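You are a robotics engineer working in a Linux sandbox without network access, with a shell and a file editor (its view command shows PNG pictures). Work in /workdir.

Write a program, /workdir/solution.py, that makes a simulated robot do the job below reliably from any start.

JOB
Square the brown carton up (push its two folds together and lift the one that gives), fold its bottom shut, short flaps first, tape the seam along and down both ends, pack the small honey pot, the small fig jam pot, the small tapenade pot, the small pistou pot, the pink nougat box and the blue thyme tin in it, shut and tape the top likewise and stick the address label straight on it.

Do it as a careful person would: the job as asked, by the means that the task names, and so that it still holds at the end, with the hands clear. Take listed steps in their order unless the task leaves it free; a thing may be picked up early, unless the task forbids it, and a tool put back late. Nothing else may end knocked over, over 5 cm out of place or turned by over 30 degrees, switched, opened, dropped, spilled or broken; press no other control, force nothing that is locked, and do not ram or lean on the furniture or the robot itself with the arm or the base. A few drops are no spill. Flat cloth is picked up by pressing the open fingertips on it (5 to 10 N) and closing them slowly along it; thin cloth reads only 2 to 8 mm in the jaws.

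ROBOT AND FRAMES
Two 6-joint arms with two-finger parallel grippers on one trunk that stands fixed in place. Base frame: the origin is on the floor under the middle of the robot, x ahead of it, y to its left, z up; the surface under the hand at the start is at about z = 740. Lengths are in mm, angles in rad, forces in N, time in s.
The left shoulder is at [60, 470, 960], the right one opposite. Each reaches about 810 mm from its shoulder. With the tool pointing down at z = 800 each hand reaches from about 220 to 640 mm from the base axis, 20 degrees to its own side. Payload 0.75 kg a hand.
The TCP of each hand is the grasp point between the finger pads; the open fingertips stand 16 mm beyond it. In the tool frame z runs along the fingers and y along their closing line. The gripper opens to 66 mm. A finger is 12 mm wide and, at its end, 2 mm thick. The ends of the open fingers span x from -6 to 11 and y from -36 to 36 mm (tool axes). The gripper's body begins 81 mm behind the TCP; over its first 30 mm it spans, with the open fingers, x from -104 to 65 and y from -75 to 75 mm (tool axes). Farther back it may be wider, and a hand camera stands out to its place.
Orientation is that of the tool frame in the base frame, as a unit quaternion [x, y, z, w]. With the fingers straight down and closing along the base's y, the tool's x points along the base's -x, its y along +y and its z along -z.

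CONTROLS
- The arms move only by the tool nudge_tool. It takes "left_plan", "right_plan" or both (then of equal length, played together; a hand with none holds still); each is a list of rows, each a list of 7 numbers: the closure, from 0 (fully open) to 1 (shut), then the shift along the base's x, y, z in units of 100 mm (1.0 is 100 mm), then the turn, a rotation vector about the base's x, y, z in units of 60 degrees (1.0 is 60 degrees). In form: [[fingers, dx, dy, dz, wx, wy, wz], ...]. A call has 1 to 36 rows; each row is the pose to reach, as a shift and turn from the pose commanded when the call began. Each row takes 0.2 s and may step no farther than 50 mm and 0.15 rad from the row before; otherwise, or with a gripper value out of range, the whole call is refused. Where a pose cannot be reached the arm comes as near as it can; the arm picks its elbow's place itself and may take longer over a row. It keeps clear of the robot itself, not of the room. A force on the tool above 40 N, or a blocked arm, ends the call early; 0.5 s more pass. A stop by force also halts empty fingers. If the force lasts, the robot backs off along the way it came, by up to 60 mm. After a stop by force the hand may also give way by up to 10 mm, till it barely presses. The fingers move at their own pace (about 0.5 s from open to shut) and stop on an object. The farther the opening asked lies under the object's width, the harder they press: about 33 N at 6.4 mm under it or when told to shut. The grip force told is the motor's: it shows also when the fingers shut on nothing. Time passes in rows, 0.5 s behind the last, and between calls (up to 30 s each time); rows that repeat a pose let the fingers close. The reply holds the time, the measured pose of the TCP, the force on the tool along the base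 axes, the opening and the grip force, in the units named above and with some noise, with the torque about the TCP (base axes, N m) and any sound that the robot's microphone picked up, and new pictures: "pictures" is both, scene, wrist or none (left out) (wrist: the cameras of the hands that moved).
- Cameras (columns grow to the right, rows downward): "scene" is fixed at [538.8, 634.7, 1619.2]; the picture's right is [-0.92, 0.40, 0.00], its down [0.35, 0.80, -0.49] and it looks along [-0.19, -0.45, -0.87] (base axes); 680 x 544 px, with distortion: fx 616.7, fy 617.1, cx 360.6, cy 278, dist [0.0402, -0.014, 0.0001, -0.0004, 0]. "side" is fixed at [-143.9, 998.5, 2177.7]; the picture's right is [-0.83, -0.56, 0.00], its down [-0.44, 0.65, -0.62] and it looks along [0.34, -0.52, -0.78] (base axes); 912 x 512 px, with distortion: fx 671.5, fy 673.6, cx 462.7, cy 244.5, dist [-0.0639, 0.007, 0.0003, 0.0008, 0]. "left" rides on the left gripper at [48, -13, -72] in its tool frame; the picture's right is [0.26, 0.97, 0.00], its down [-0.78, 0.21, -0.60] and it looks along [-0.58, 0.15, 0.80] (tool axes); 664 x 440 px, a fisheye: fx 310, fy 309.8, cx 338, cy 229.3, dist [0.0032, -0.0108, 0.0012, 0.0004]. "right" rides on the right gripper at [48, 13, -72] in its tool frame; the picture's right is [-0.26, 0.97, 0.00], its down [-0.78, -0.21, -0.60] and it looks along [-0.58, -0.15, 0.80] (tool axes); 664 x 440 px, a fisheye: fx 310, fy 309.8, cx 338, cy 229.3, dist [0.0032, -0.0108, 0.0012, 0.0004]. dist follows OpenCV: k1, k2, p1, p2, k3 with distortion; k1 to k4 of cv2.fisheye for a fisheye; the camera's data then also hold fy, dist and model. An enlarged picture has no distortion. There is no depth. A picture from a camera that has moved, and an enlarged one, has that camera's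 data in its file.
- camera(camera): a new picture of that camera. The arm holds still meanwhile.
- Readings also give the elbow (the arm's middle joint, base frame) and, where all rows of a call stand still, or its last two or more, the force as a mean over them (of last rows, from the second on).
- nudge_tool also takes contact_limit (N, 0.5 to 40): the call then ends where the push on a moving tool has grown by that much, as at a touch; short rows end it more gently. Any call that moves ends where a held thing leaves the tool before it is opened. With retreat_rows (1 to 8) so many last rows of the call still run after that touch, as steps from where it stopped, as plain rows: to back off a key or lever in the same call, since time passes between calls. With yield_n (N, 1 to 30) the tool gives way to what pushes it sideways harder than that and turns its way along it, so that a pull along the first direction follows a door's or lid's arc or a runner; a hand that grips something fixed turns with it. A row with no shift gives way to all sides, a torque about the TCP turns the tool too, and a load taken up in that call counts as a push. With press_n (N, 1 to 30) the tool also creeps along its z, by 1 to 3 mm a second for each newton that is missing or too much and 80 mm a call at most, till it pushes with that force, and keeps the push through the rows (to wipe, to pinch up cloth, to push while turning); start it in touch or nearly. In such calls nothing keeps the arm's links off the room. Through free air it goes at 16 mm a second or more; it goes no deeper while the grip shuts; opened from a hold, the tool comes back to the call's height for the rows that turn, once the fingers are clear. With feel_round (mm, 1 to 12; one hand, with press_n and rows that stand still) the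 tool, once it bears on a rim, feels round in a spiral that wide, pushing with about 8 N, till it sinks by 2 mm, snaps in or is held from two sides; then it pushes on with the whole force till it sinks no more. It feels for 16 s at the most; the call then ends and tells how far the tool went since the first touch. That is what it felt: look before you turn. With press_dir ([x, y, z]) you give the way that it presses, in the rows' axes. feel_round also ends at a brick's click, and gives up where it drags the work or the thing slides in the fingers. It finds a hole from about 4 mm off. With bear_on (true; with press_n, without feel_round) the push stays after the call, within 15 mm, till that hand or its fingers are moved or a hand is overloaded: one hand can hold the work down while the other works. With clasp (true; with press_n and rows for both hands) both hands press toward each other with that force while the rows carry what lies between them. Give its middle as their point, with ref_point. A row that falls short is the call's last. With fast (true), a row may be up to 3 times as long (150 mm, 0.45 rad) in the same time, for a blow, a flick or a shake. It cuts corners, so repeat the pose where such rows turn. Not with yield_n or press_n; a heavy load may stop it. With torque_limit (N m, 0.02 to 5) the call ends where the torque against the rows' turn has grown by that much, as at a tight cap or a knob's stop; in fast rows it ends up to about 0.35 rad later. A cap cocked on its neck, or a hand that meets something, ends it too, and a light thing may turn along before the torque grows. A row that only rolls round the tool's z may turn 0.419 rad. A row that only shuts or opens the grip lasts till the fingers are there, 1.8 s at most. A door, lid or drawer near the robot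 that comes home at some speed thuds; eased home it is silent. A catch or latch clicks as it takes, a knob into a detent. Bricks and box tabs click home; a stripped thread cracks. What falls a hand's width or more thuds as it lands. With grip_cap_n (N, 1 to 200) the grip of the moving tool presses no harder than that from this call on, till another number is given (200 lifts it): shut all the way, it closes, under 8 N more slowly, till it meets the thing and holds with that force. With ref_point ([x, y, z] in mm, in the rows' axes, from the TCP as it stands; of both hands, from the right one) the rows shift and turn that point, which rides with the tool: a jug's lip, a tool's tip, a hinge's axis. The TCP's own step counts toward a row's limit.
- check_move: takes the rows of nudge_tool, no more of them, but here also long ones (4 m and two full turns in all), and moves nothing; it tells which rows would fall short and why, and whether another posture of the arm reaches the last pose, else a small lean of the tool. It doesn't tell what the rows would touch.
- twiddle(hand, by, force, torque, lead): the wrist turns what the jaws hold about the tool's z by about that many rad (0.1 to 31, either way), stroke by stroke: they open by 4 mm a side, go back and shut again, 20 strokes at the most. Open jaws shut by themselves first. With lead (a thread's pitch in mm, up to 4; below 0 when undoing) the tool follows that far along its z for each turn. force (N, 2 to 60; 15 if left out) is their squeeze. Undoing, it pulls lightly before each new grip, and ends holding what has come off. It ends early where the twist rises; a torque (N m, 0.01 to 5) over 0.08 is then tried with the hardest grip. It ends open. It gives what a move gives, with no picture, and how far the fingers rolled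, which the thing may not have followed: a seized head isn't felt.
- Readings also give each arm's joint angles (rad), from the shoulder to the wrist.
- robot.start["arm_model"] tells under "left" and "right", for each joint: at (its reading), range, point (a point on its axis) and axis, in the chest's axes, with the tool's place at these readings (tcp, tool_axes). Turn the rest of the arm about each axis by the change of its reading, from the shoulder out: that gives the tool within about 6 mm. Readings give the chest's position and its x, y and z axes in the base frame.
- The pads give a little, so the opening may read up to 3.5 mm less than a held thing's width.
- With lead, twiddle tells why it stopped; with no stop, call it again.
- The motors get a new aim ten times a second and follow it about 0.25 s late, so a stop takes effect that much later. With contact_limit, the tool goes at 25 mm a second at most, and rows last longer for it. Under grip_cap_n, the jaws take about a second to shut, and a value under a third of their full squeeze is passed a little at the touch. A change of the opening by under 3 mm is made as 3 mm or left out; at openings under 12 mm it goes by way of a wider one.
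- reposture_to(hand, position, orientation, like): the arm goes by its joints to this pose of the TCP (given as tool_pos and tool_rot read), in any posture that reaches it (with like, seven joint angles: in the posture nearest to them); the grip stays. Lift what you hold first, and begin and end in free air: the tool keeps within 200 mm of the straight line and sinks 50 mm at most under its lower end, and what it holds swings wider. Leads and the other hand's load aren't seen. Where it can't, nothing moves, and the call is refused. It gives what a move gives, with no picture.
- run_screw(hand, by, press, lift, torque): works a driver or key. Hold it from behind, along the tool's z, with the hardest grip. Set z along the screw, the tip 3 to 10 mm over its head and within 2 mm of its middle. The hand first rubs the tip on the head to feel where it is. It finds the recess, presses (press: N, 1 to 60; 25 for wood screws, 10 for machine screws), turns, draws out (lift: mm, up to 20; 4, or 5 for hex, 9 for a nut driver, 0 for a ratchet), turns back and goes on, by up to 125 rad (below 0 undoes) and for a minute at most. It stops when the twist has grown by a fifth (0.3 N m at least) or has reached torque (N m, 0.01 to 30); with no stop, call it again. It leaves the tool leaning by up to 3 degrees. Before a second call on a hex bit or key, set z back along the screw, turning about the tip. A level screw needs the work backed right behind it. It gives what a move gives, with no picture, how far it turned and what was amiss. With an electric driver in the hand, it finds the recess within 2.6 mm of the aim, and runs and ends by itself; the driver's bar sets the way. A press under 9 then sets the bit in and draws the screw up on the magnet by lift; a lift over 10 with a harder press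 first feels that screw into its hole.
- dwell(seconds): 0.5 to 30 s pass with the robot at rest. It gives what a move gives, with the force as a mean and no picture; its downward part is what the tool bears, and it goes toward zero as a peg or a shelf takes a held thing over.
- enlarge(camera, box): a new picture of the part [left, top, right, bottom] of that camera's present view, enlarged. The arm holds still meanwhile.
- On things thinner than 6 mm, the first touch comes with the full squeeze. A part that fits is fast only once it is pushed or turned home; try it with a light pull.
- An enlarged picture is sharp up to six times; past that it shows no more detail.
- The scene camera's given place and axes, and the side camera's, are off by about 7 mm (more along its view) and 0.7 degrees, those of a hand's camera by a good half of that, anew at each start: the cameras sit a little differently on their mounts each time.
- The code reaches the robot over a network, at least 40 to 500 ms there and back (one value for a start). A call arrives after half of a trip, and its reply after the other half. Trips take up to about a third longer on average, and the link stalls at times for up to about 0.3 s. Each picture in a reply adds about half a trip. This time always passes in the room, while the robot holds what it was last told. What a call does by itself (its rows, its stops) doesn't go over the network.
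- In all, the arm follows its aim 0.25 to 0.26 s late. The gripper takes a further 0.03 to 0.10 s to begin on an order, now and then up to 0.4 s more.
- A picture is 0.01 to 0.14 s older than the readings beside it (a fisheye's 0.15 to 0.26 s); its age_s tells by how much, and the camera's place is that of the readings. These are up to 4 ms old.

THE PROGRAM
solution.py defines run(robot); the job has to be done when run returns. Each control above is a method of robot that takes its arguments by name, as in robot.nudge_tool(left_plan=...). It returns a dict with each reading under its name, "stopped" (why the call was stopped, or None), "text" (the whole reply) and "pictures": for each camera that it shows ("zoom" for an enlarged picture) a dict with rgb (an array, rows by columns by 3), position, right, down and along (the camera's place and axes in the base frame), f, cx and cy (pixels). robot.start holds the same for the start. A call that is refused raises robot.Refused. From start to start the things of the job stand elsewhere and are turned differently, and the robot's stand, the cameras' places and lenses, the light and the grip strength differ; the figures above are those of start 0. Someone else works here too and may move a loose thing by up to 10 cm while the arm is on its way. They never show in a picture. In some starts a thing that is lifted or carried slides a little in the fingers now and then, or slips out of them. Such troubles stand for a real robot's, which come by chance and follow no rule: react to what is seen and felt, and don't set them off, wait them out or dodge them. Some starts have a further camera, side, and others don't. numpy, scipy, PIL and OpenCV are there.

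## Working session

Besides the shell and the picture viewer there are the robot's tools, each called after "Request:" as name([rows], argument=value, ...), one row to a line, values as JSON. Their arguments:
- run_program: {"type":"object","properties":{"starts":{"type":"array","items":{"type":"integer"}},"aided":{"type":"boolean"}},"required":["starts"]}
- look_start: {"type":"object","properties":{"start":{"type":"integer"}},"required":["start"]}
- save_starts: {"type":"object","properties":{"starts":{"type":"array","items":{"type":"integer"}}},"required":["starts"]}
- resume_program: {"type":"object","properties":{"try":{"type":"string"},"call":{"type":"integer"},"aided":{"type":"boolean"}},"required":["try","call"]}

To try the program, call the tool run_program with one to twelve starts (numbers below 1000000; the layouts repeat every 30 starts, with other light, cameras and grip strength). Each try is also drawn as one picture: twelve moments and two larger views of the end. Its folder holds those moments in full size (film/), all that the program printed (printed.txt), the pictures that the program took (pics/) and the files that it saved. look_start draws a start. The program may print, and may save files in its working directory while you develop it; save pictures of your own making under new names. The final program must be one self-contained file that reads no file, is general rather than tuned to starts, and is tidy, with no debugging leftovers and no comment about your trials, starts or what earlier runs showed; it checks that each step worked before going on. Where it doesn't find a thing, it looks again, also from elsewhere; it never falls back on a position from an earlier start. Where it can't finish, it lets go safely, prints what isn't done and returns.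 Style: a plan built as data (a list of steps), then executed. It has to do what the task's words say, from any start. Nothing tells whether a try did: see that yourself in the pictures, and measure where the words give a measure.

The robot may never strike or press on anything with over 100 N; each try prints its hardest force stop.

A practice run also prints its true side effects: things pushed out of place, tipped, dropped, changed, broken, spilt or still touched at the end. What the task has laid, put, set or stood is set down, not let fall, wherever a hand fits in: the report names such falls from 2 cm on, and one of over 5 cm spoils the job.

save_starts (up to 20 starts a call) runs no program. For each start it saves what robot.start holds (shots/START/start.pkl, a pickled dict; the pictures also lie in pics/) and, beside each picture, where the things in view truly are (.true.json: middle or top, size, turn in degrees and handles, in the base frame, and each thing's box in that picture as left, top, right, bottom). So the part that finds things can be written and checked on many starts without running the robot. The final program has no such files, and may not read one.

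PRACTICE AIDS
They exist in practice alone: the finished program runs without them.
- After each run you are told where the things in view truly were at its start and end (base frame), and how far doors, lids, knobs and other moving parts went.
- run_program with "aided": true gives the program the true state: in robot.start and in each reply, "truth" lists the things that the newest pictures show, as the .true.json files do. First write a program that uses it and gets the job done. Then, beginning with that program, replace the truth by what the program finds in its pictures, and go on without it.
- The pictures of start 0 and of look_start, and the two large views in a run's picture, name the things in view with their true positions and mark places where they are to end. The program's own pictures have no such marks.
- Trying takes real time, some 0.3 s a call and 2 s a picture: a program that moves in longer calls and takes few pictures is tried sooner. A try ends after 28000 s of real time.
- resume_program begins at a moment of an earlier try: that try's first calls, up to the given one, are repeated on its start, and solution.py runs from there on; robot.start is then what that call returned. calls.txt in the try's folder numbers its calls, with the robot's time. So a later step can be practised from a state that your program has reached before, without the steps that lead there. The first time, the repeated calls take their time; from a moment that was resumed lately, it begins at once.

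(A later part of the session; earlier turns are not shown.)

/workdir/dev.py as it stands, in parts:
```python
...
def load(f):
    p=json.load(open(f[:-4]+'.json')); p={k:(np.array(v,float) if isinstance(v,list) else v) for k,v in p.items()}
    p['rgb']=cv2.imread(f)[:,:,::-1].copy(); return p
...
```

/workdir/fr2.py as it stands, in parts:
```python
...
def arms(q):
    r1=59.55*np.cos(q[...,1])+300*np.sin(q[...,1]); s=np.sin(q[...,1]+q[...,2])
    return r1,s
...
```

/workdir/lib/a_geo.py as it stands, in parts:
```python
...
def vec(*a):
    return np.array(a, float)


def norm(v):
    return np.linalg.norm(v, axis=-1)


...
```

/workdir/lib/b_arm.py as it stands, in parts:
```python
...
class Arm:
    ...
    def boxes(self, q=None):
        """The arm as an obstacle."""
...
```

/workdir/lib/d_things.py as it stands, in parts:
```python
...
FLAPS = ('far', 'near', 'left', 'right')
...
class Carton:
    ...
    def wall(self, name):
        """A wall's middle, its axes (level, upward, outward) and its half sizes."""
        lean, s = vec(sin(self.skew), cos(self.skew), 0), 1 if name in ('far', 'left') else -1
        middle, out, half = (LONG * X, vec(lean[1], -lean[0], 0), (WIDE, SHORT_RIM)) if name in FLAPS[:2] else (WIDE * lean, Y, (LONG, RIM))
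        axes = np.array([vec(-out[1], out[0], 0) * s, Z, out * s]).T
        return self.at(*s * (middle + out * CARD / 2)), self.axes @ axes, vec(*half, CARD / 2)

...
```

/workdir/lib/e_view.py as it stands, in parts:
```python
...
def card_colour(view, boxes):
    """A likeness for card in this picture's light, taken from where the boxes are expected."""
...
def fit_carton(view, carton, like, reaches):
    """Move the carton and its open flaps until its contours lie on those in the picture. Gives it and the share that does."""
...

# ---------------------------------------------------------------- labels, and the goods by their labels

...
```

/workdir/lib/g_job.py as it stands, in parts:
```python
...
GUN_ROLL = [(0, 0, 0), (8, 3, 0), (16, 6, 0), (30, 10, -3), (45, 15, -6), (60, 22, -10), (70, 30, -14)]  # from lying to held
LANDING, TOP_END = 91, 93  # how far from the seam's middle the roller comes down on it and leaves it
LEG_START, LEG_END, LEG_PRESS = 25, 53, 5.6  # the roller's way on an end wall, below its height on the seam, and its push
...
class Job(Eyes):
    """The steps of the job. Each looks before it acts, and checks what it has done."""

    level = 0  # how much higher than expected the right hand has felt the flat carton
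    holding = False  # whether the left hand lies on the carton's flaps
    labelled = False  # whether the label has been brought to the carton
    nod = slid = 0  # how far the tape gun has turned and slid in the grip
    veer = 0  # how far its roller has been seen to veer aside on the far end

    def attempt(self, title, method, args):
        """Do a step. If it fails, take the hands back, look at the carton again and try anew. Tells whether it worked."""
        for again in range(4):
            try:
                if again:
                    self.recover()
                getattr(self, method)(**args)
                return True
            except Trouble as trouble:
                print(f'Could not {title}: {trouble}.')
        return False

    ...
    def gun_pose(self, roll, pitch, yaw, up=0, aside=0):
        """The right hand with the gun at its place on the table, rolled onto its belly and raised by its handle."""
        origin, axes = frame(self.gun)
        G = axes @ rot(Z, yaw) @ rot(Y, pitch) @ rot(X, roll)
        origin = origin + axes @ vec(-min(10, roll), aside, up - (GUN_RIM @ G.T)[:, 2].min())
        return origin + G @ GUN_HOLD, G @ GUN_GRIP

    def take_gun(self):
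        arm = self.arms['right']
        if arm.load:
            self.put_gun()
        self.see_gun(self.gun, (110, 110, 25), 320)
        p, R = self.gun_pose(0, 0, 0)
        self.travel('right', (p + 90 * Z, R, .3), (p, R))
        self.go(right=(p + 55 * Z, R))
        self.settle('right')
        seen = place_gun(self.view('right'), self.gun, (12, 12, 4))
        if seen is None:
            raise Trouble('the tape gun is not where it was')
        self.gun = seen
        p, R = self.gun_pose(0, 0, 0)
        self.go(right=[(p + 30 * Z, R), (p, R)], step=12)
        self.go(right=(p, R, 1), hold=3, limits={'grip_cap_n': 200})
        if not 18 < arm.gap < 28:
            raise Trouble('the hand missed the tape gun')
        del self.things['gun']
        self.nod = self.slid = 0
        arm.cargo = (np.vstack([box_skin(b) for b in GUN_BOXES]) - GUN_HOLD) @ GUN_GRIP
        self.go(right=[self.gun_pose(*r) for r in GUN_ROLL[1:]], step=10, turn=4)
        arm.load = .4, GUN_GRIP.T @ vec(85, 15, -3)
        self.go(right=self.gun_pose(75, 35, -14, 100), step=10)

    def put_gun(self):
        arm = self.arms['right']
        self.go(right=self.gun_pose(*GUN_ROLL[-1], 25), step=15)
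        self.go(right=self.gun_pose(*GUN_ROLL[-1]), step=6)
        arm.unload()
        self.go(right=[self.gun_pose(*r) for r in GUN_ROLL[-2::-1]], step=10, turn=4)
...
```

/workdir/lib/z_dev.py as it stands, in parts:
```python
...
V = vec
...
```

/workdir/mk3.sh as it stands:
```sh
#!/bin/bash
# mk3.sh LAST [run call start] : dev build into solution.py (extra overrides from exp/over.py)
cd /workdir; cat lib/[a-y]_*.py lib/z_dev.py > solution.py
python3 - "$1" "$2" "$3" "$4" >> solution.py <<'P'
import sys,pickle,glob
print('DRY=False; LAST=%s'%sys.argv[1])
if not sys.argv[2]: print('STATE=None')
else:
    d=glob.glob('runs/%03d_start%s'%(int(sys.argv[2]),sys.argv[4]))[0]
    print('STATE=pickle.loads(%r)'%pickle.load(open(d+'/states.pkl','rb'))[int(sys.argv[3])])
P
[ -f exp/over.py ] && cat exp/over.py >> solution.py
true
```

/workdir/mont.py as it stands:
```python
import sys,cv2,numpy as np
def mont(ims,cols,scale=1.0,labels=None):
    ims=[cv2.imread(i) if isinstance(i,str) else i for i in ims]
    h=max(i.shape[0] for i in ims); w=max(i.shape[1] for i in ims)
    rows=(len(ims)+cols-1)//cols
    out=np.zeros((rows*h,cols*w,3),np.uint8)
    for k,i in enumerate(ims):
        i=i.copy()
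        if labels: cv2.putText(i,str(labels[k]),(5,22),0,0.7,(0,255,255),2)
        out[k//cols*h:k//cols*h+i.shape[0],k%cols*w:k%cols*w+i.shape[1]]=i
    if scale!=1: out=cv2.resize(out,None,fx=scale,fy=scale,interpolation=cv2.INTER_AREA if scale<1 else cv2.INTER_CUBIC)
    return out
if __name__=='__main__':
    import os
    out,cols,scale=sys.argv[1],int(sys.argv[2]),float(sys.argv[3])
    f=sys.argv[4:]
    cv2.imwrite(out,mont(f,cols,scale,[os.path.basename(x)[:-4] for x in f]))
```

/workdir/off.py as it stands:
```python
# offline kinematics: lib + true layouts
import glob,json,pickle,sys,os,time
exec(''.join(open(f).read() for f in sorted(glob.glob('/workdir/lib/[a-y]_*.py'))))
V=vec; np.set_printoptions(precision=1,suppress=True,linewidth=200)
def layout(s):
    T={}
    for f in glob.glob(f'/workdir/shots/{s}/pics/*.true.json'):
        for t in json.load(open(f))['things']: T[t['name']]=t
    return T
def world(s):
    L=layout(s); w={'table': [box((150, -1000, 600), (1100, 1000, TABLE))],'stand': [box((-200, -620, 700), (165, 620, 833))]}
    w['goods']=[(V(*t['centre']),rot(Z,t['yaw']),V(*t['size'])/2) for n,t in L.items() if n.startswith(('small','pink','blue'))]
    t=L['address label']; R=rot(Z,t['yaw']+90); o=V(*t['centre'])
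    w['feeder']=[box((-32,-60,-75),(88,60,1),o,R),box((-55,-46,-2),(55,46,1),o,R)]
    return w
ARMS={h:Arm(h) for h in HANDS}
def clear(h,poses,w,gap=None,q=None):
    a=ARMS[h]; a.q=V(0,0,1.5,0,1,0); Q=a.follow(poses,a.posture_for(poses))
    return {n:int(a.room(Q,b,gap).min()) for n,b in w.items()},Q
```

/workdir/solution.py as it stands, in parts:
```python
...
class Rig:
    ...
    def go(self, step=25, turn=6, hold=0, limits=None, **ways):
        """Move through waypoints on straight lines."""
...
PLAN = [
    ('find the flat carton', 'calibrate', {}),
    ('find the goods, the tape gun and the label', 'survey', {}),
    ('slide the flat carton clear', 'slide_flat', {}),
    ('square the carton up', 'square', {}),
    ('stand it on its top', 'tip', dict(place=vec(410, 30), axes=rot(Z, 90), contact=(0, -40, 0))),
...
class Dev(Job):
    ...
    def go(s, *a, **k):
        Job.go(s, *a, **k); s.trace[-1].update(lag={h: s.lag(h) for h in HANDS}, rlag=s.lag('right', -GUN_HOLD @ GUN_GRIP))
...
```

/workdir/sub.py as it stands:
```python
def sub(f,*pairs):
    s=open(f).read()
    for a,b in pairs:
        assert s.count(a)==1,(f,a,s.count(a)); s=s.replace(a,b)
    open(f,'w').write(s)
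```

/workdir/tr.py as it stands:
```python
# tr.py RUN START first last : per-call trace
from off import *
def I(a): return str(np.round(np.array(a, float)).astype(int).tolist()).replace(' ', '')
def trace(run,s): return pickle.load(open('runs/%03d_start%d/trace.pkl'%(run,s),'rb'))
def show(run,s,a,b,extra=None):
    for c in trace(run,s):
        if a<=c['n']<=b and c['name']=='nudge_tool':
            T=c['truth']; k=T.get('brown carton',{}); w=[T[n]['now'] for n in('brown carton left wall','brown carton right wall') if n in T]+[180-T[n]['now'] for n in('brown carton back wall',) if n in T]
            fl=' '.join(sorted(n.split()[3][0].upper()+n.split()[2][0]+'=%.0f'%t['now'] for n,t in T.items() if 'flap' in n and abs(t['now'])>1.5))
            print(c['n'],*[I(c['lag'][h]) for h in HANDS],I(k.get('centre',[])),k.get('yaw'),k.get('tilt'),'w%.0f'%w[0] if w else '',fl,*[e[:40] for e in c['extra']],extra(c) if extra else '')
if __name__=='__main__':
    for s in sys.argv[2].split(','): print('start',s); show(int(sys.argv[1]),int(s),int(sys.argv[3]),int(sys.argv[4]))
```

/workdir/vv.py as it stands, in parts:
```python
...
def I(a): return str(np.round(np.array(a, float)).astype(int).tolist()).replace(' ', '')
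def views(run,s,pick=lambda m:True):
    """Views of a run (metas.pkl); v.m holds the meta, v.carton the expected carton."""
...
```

View /workdir/v/a.png

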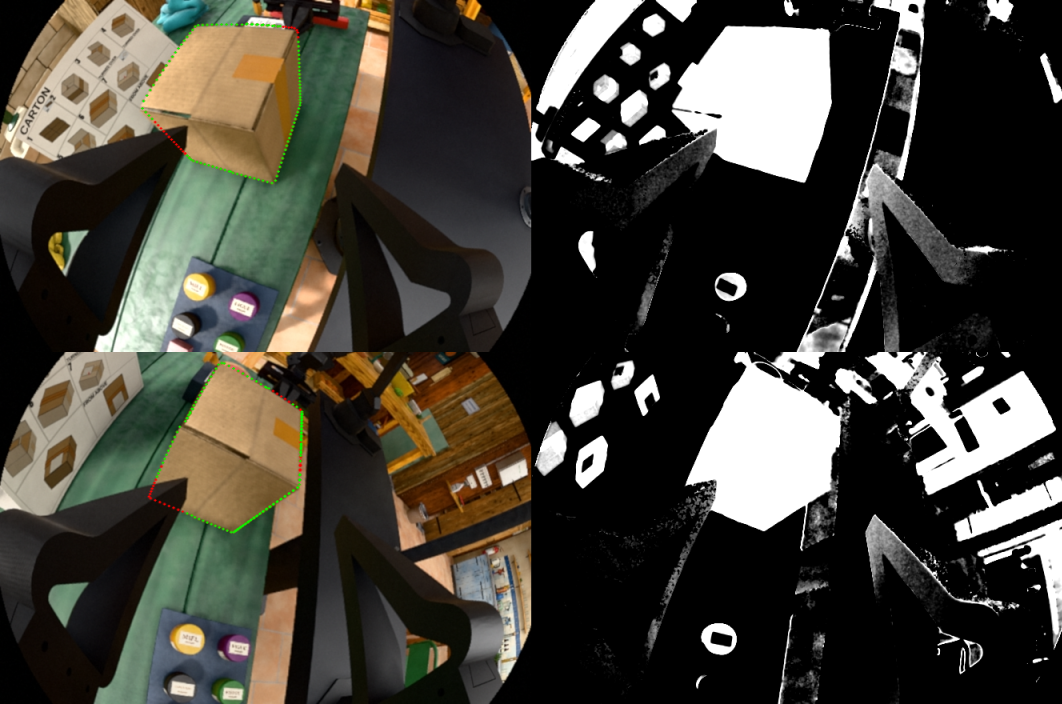

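```bash
cd /workdir; cat > t78.py <<'E'
from tr import *
import glob
for d in sorted(glob.glob('runs/08[345]_start*')):
    run,s=int(d[5:8]),int(d.split('start')[1]); T=trace(run,s); M=pickle.load(open(d+'/metas.pkl','rb')); out=[]
    for k,c in enumerate(T):
        if c['n'] in M and M[c['n']]['tag']=='roller' and T[k+1]['pose']['right'][0][2]<c['pose']['right'][0][2]-40:
            near=[j for j in range(k+8,min(k+24,len(T))) if T[j]['step']==c['step'] and T[j]['name']=='nudge_tool' and T[j]['force']['right'][0]<-8 and T[j]['pose']['right'][0][0]<330]
            out.append('%d g%.0f far%.0f top%.0f gap%.1f>%.1f'%(c['step'],c['grasp']['right'],T[k+2]['rlag'][0],T[k+6]['rlag'][2],c['gap']['right'],T[k+6]['gap']['right']))
    print(run,s,' | '.join(out))
E
OMP_NUM_THREADS=1 python3 t78.py
cat > t79.py <<'E'
from vv import *
for run,s in((85,3),(85,27),(84,69),(84,82),(83,12),(85,13),(85,14)):
  for v in views(run,s,lambda m:m['tag']=='carton' and m['step']==12):
    k=v.carton; like=card_colour(v,k.boxes()); o=[]; cam=v.camera
    for dz in(-4,-2,0,2,4):
        v.camera=cam[0]-dz*Z,cam[1]; c,sh=fit_carton(v,k,like,(16, 11, 8, 6, 4, 3, 3)); o.append(sh*100)
    T=v.m['truth']; print(run,s,v.n,I(o),I([*c.flaps.values()]),'model z',I([c.wall(n)[0][2] for n in FLAPS]),[(n[13:18],t['centre'][2]) for n,t in T.items() if n.endswith('wall')],T.get('brown carton',{}).get('centre',[0,0,0])[2])
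E
OMP_NUM_THREADS=1 python3 t79.py
```

```text
83 12 9 g31 far-4 top1 gap21.7>21.7 | 25 g31 far-6 top0 gap21.7>21.7
83 16 9 g33 far-4 top-3 gap21.7>21.6 | 25 g33 far-7 top0 gap21.7>21.8
83 2 9 g24 far-7 top1 gap21.8>21.8 | 25 g24 far-8 top1 gap21.8>21.8
83 53 
83 6 9 g33 far-4 top3 gap21.8>21.8 | 25 g33 far-5 top3 gap21.8>21.8
83 7 9 g28 far-6 top1 gap21.7>21.7 | 25 g28 far-7 top1 gap21.7>21.7
84 60 9 g33 far-6 top4 gap21.8>21.8 | 25 g33 far-8 top5 gap21.8>21.8
84 69 9 g21 far-7 top3 gap21.8>22.1 | 25 g21 far-15 top26 gap21.8>21.8 | 25 g22 far-13 top32 gap21.8>21.8 | 25 g21 far-10 top3 gap21.8>22.6
84 77 9 g33 far-5 top2 gap21.8>21.8 | 25 g33 far-6 top1 gap21.8>21.8
84 78 9 g33 far-4 top1 gap21.8>21.8 | 25 g33 far-6 top1 gap21.8>21.8
84 79 9 g34 far-5 top-0 gap21.8>21.8 | 25 g33 far-7 top-0 gap21.8>21.8
84 81 9 g25 far-7 top1 gap21.6>22.1 | 25 g24 far-8 top5 gap21.8>22.1
84 82 9 g33 far-2 top2 gap21.7>21.7 | 25 g33 far-4 top1 gap21.7>21.7
84 85 9 g25 far-8 top4 gap21.8>21.8 | 25 g24 far-12 top7 gap21.8>22.1
85 13 9 g33 far-4 top2 gap21.6>21.6 | 25 g33 far-6 top3 gap21.6>21.6
85 14 9 g33 far-7 top2 gap21.6>22.0 | 25 g33 far-7 top-1 gap21.6>21.6
85 15 9 g29 far-7 top2 gap21.8>21.8 | 25 g29 far-8 top2 gap21.8>21.8
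85 26 9 g33 far-9 top12 gap21.8>21.8 | 25 g33 far-7 top3 gap21.8>21.8
85 27 9 g25 far-8 top2 gap21.8>21.8 | 25 g24 far-9 top3 gap21.8>21.8
85 29 9 g27 far-9 top-15 gap21.7>22.7 | 9 g27 far-9 top-16 gap21.7>23.0 | 9 g27 far-7 top4 gap21.7>21.8 | 25 g27 far-9 top2 gap21.7>21.8
85 3 9 g32 far-7 top2 gap21.8>21.8 | 25 g33 far-7 top2 gap21.8>21.8
85 69 9 g22 far-9 top5 gap21.8>22.1 | 25 g21 far-12 top4 gap21.8>22.1
85 85 9 g24 far-8 top3 gap21.8>21.8 | 25 g24 far-11 top4 gap21.8>21.8
85 3 247 [99,81,70,70,71] [0,2,1,1] model z [742,956,850,848] [('back ', 849.0), ('left ', 955.0)] 848.0
85 3 250 [67,75,68,62,66] [0,0,0,0] model z [742,956,849,848] [('back ', 849.0), ('left ', 955.0)] 848.0
85 3 254 [74,79,77,76,72] [0,2,0,1] model z [742,956,850,848] [('back ', 849.0), ('left ', 955.0)] 848.0
85 27 249 [96,94,82,77,71] [0,2,2,1] model z [742,956,849,848] [('back ', 849.0), ('left ', 955.0)] 848.0
85 27 252 [81,81,76,70,63] [0,0,0,0] model z [744,957,852,848] [('back ', 849.0), ('left ', 955.0)] 848.0
84 69 250 [96,88,83,81,77] [0,2,0,0] model z [742,955,849,848] [('back ', 849.0), ('left ', 955.0)] 848.0
84 69 253 [76,82,86,79,65] [0,0,1,0] model z [742,956,849,849] [('back ', 849.0), ('left ', 955.0)] 848.0
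84 69 257 [66,76,78,78,67] [0,1,1,1] model z [742,956,849,848] [('back ', 849.0), ('left ', 955.0)] 848.0
84 82 247 [95,87,81,67,65] [0,2,2,1] model z [742,955,849,848] [('back ', 849.0), ('left ', 955.0)] 848.0
83 12 246 [83,87,75,72,63] [0,2,2,1] model z [742,955,849,848] [('back ', 849.0), ('left ', 955.0)] 848.0
85 13 246 [99,93,88,85,78] [0,2,1,1] model z [742,956,849,848] [('back ', 849.0), ('left ', 955.0)] 848.0
85 14 245 [99,100,81,81,81] [0,2,1,1] model z [742,956,849,848] [('back ', 849.0), ('left ', 955.0)] 848.0
```

```bash
cd /workdir; cat > t80.py <<'E'
from tr import *
import glob
for d in sorted(glob.glob('runs/08[345]_start*')):
    run,s=int(d[5:8]),int(d.split('start')[1]); T=trace(run,s); P=[]
    for c in T:
        g=c['truth'].get('red tape gun')
        if g and abs(g['centre'][2]-769)<1.5 and c['name']=='camera':
            p=V(*g['centre'][:2],g['yaw'])
            if not P or norm(p-P[-1][1])>2: P.append((c['step'],p))
    print(run,s,I(P[0][1]),' '.join('%d:%s'%(k,I(p-P[0][1])) for k,p in P[1:]))
E
OMP_NUM_THREADS=1 python3 t80.py
```

```text
83 12 [396,-407,3] 22:[6,0,0]
83 16 [426,-453,1] 22:[3,0,0]
83 2 [487,-408,-1] 22:[13,4,1] 27:[23,7,2]
83 53 [440,-400,0] 
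83 6 [490,-400,0] 22:[8,7,1] 27:[19,9,1]
83 7 [391,-450,0] 22:[8,1,0] 27:[15,2,1]
84 60 [457,-399,-1] 22:[8,2,1]
84 69 [387,-407,-3] 22:[10,1,1] 25:[10,-4,6] 25:[8,-9,11]
84 77 [496,-456,-3] 22:[6,2,0]
84 78 [413,-459,4] 22:[3,1,0] 27:[6,3,1]
84 79 [419,-452,0] 22:[6,2,0] 27:[12,5,1]
84 81 [448,-409,2] 22:[7,2,1]
84 82 [440,-400,0] 22:[6,2,0]
84 85 [456,-456,0] 22:[12,3,1] 27:[28,7,2]
85 13 [441,-400,0] 22:[5,0,1]
85 14 [441,-400,0] 22:[7,1,1]
85 15 [467,-403,1] 22:[15,2,1]
85 26 [428,-403,-3] 22:[17,4,2]
85 27 [440,-400,0] 22:[12,3,1]
85 29 [419,-450,-3] 9:[21,1,0] 9:[38,3,1] 22:[48,3,1]
85 3 [440,-400,0] 22:[10,2,1] 27:[19,3,1]
85 69 [387,-407,-3] 22:[11,0,1]
85 85 [456,-456,0] 22:[11,3,1]
```

```bash
cd /workdir; python3 - <<'E'
from sub import sub
sub('lib/g_job.py',
("    nod = slid = 0  #","    gun_home = None  # where the tape gun belongs\n    nod = slid = 0  #"),
("        self.go(right=self.gun_pose(75, 35, -14, 100), step=10)\n\n    def put_gun(self):\n",
'''        self.go(right=self.gun_pose(75, 35, -14, 100), step=10)
        if self.gun_home is None or norm((seen - self.gun_home)[:2]) > 35:
            self.gun_home = seen
        self.gun = self.gun_home - GUN_CREEP

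    def put_gun(self):
'''),
("LANDING, TOP_END =","GUN_CREEP = vec(8, 0, 0)  # how far the gun works its way out of the grip while taping\nLANDING, TOP_END ="),
("for again in range(4):","for again in range(5):"))
s=open('lib/a_geo.py').read()
open('lib/a_geo.py','w').write('''"""Squares, folds, tapes, packs and labels a carton with two soft arms.

The hands' cameras first use the flat carton to calibrate the arms. The steps in PLAN then run in order; each one looks
before it acts, checks its result, and is tried again if it fails.
"""
'''+s)
sub('lib/e_view.py',("# ---------------------------------------------------------------- labels, and the goods by their labels","# ---------------------------------------------------------------- the goods, by the labels on their tops, and the address label"))
E
export OMP_NUM_THREADS=1; ./mk3.sh 99; python3 dry3.py 2>&1 | tail -22 | cut -c1-260; cat lib/[a-y]_*.py > solution.py; python3 -c "
import ast,re
src=open('solution.py').read(); t=ast.parse(src)
names=[n.name for n in ast.walk(t) if isinstance(n,(ast.FunctionDef,ast.ClassDef))]+[x.id for n in t.body if isinstance(n,ast.Assign) for g in n.targets for x in ast.walk(g) if isinstance(x,ast.Name)]
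print([n for n in set(names) if len(re.findall(r'\b'+n+r'\b',src))<2]); print(len(src.split('\n')),max(map(len,src.split('\n'))))
"
```

```text
3 l pistou pot 1 17:2 #34 
3 l thyme tin 2 20:5 17:6 #34 
8 r card 1 6:-15 #130 
8 r feeder 1 24:-1 #130 
9 r card 30 6:-36 0:-1 1:-1 2:-1 3:-1 #133 
10 r card 1 6:-5 #171 
13 l fig jam pot 1 23:3 #199 
13 l honey pot 1 24:6 #200 
13 r feeder 4 10:0 12:2 16:5 7:8 #197 
14 r feeder 2 10:1 12:5 #210 
15 l LIMIT 1 28:-3 #225 [[29,12,128,-12,18,-139],[29,19,129,-20,11,-131]]
15 l fig jam pot 1 1:8 #223 
15 l tapenade pot 2 4:6 21:7 #224 
19 l LIMIT 2 25:-1 14:-1 #305 [[23,8,136,9,21,107],[23,16,137,15,13,101]]
19 l board 30 1:2 12:2 26:2 0:2 2:2 #304 
20 l board 30 1:8 12:8 26:8 0:8 2:8 #325 
21 l LIMIT 30 1:0 12:0 26:0 0:0 2:0 #343 [[33,47,41,17,81,32],[33,47,48,17,75,30]]
24 r card 1 6:-15 #405 
24 r feeder 1 24:-1 #407 
25 r card 30 6:-36 1:-6 12:-6 26:-6 0:-6 #408 
26 r card 1 6:-5 #446 
27 r feeder 30 26:-1 1:-1 12:-1 23:-1 0:-1 #459 
[]
1843 160
```

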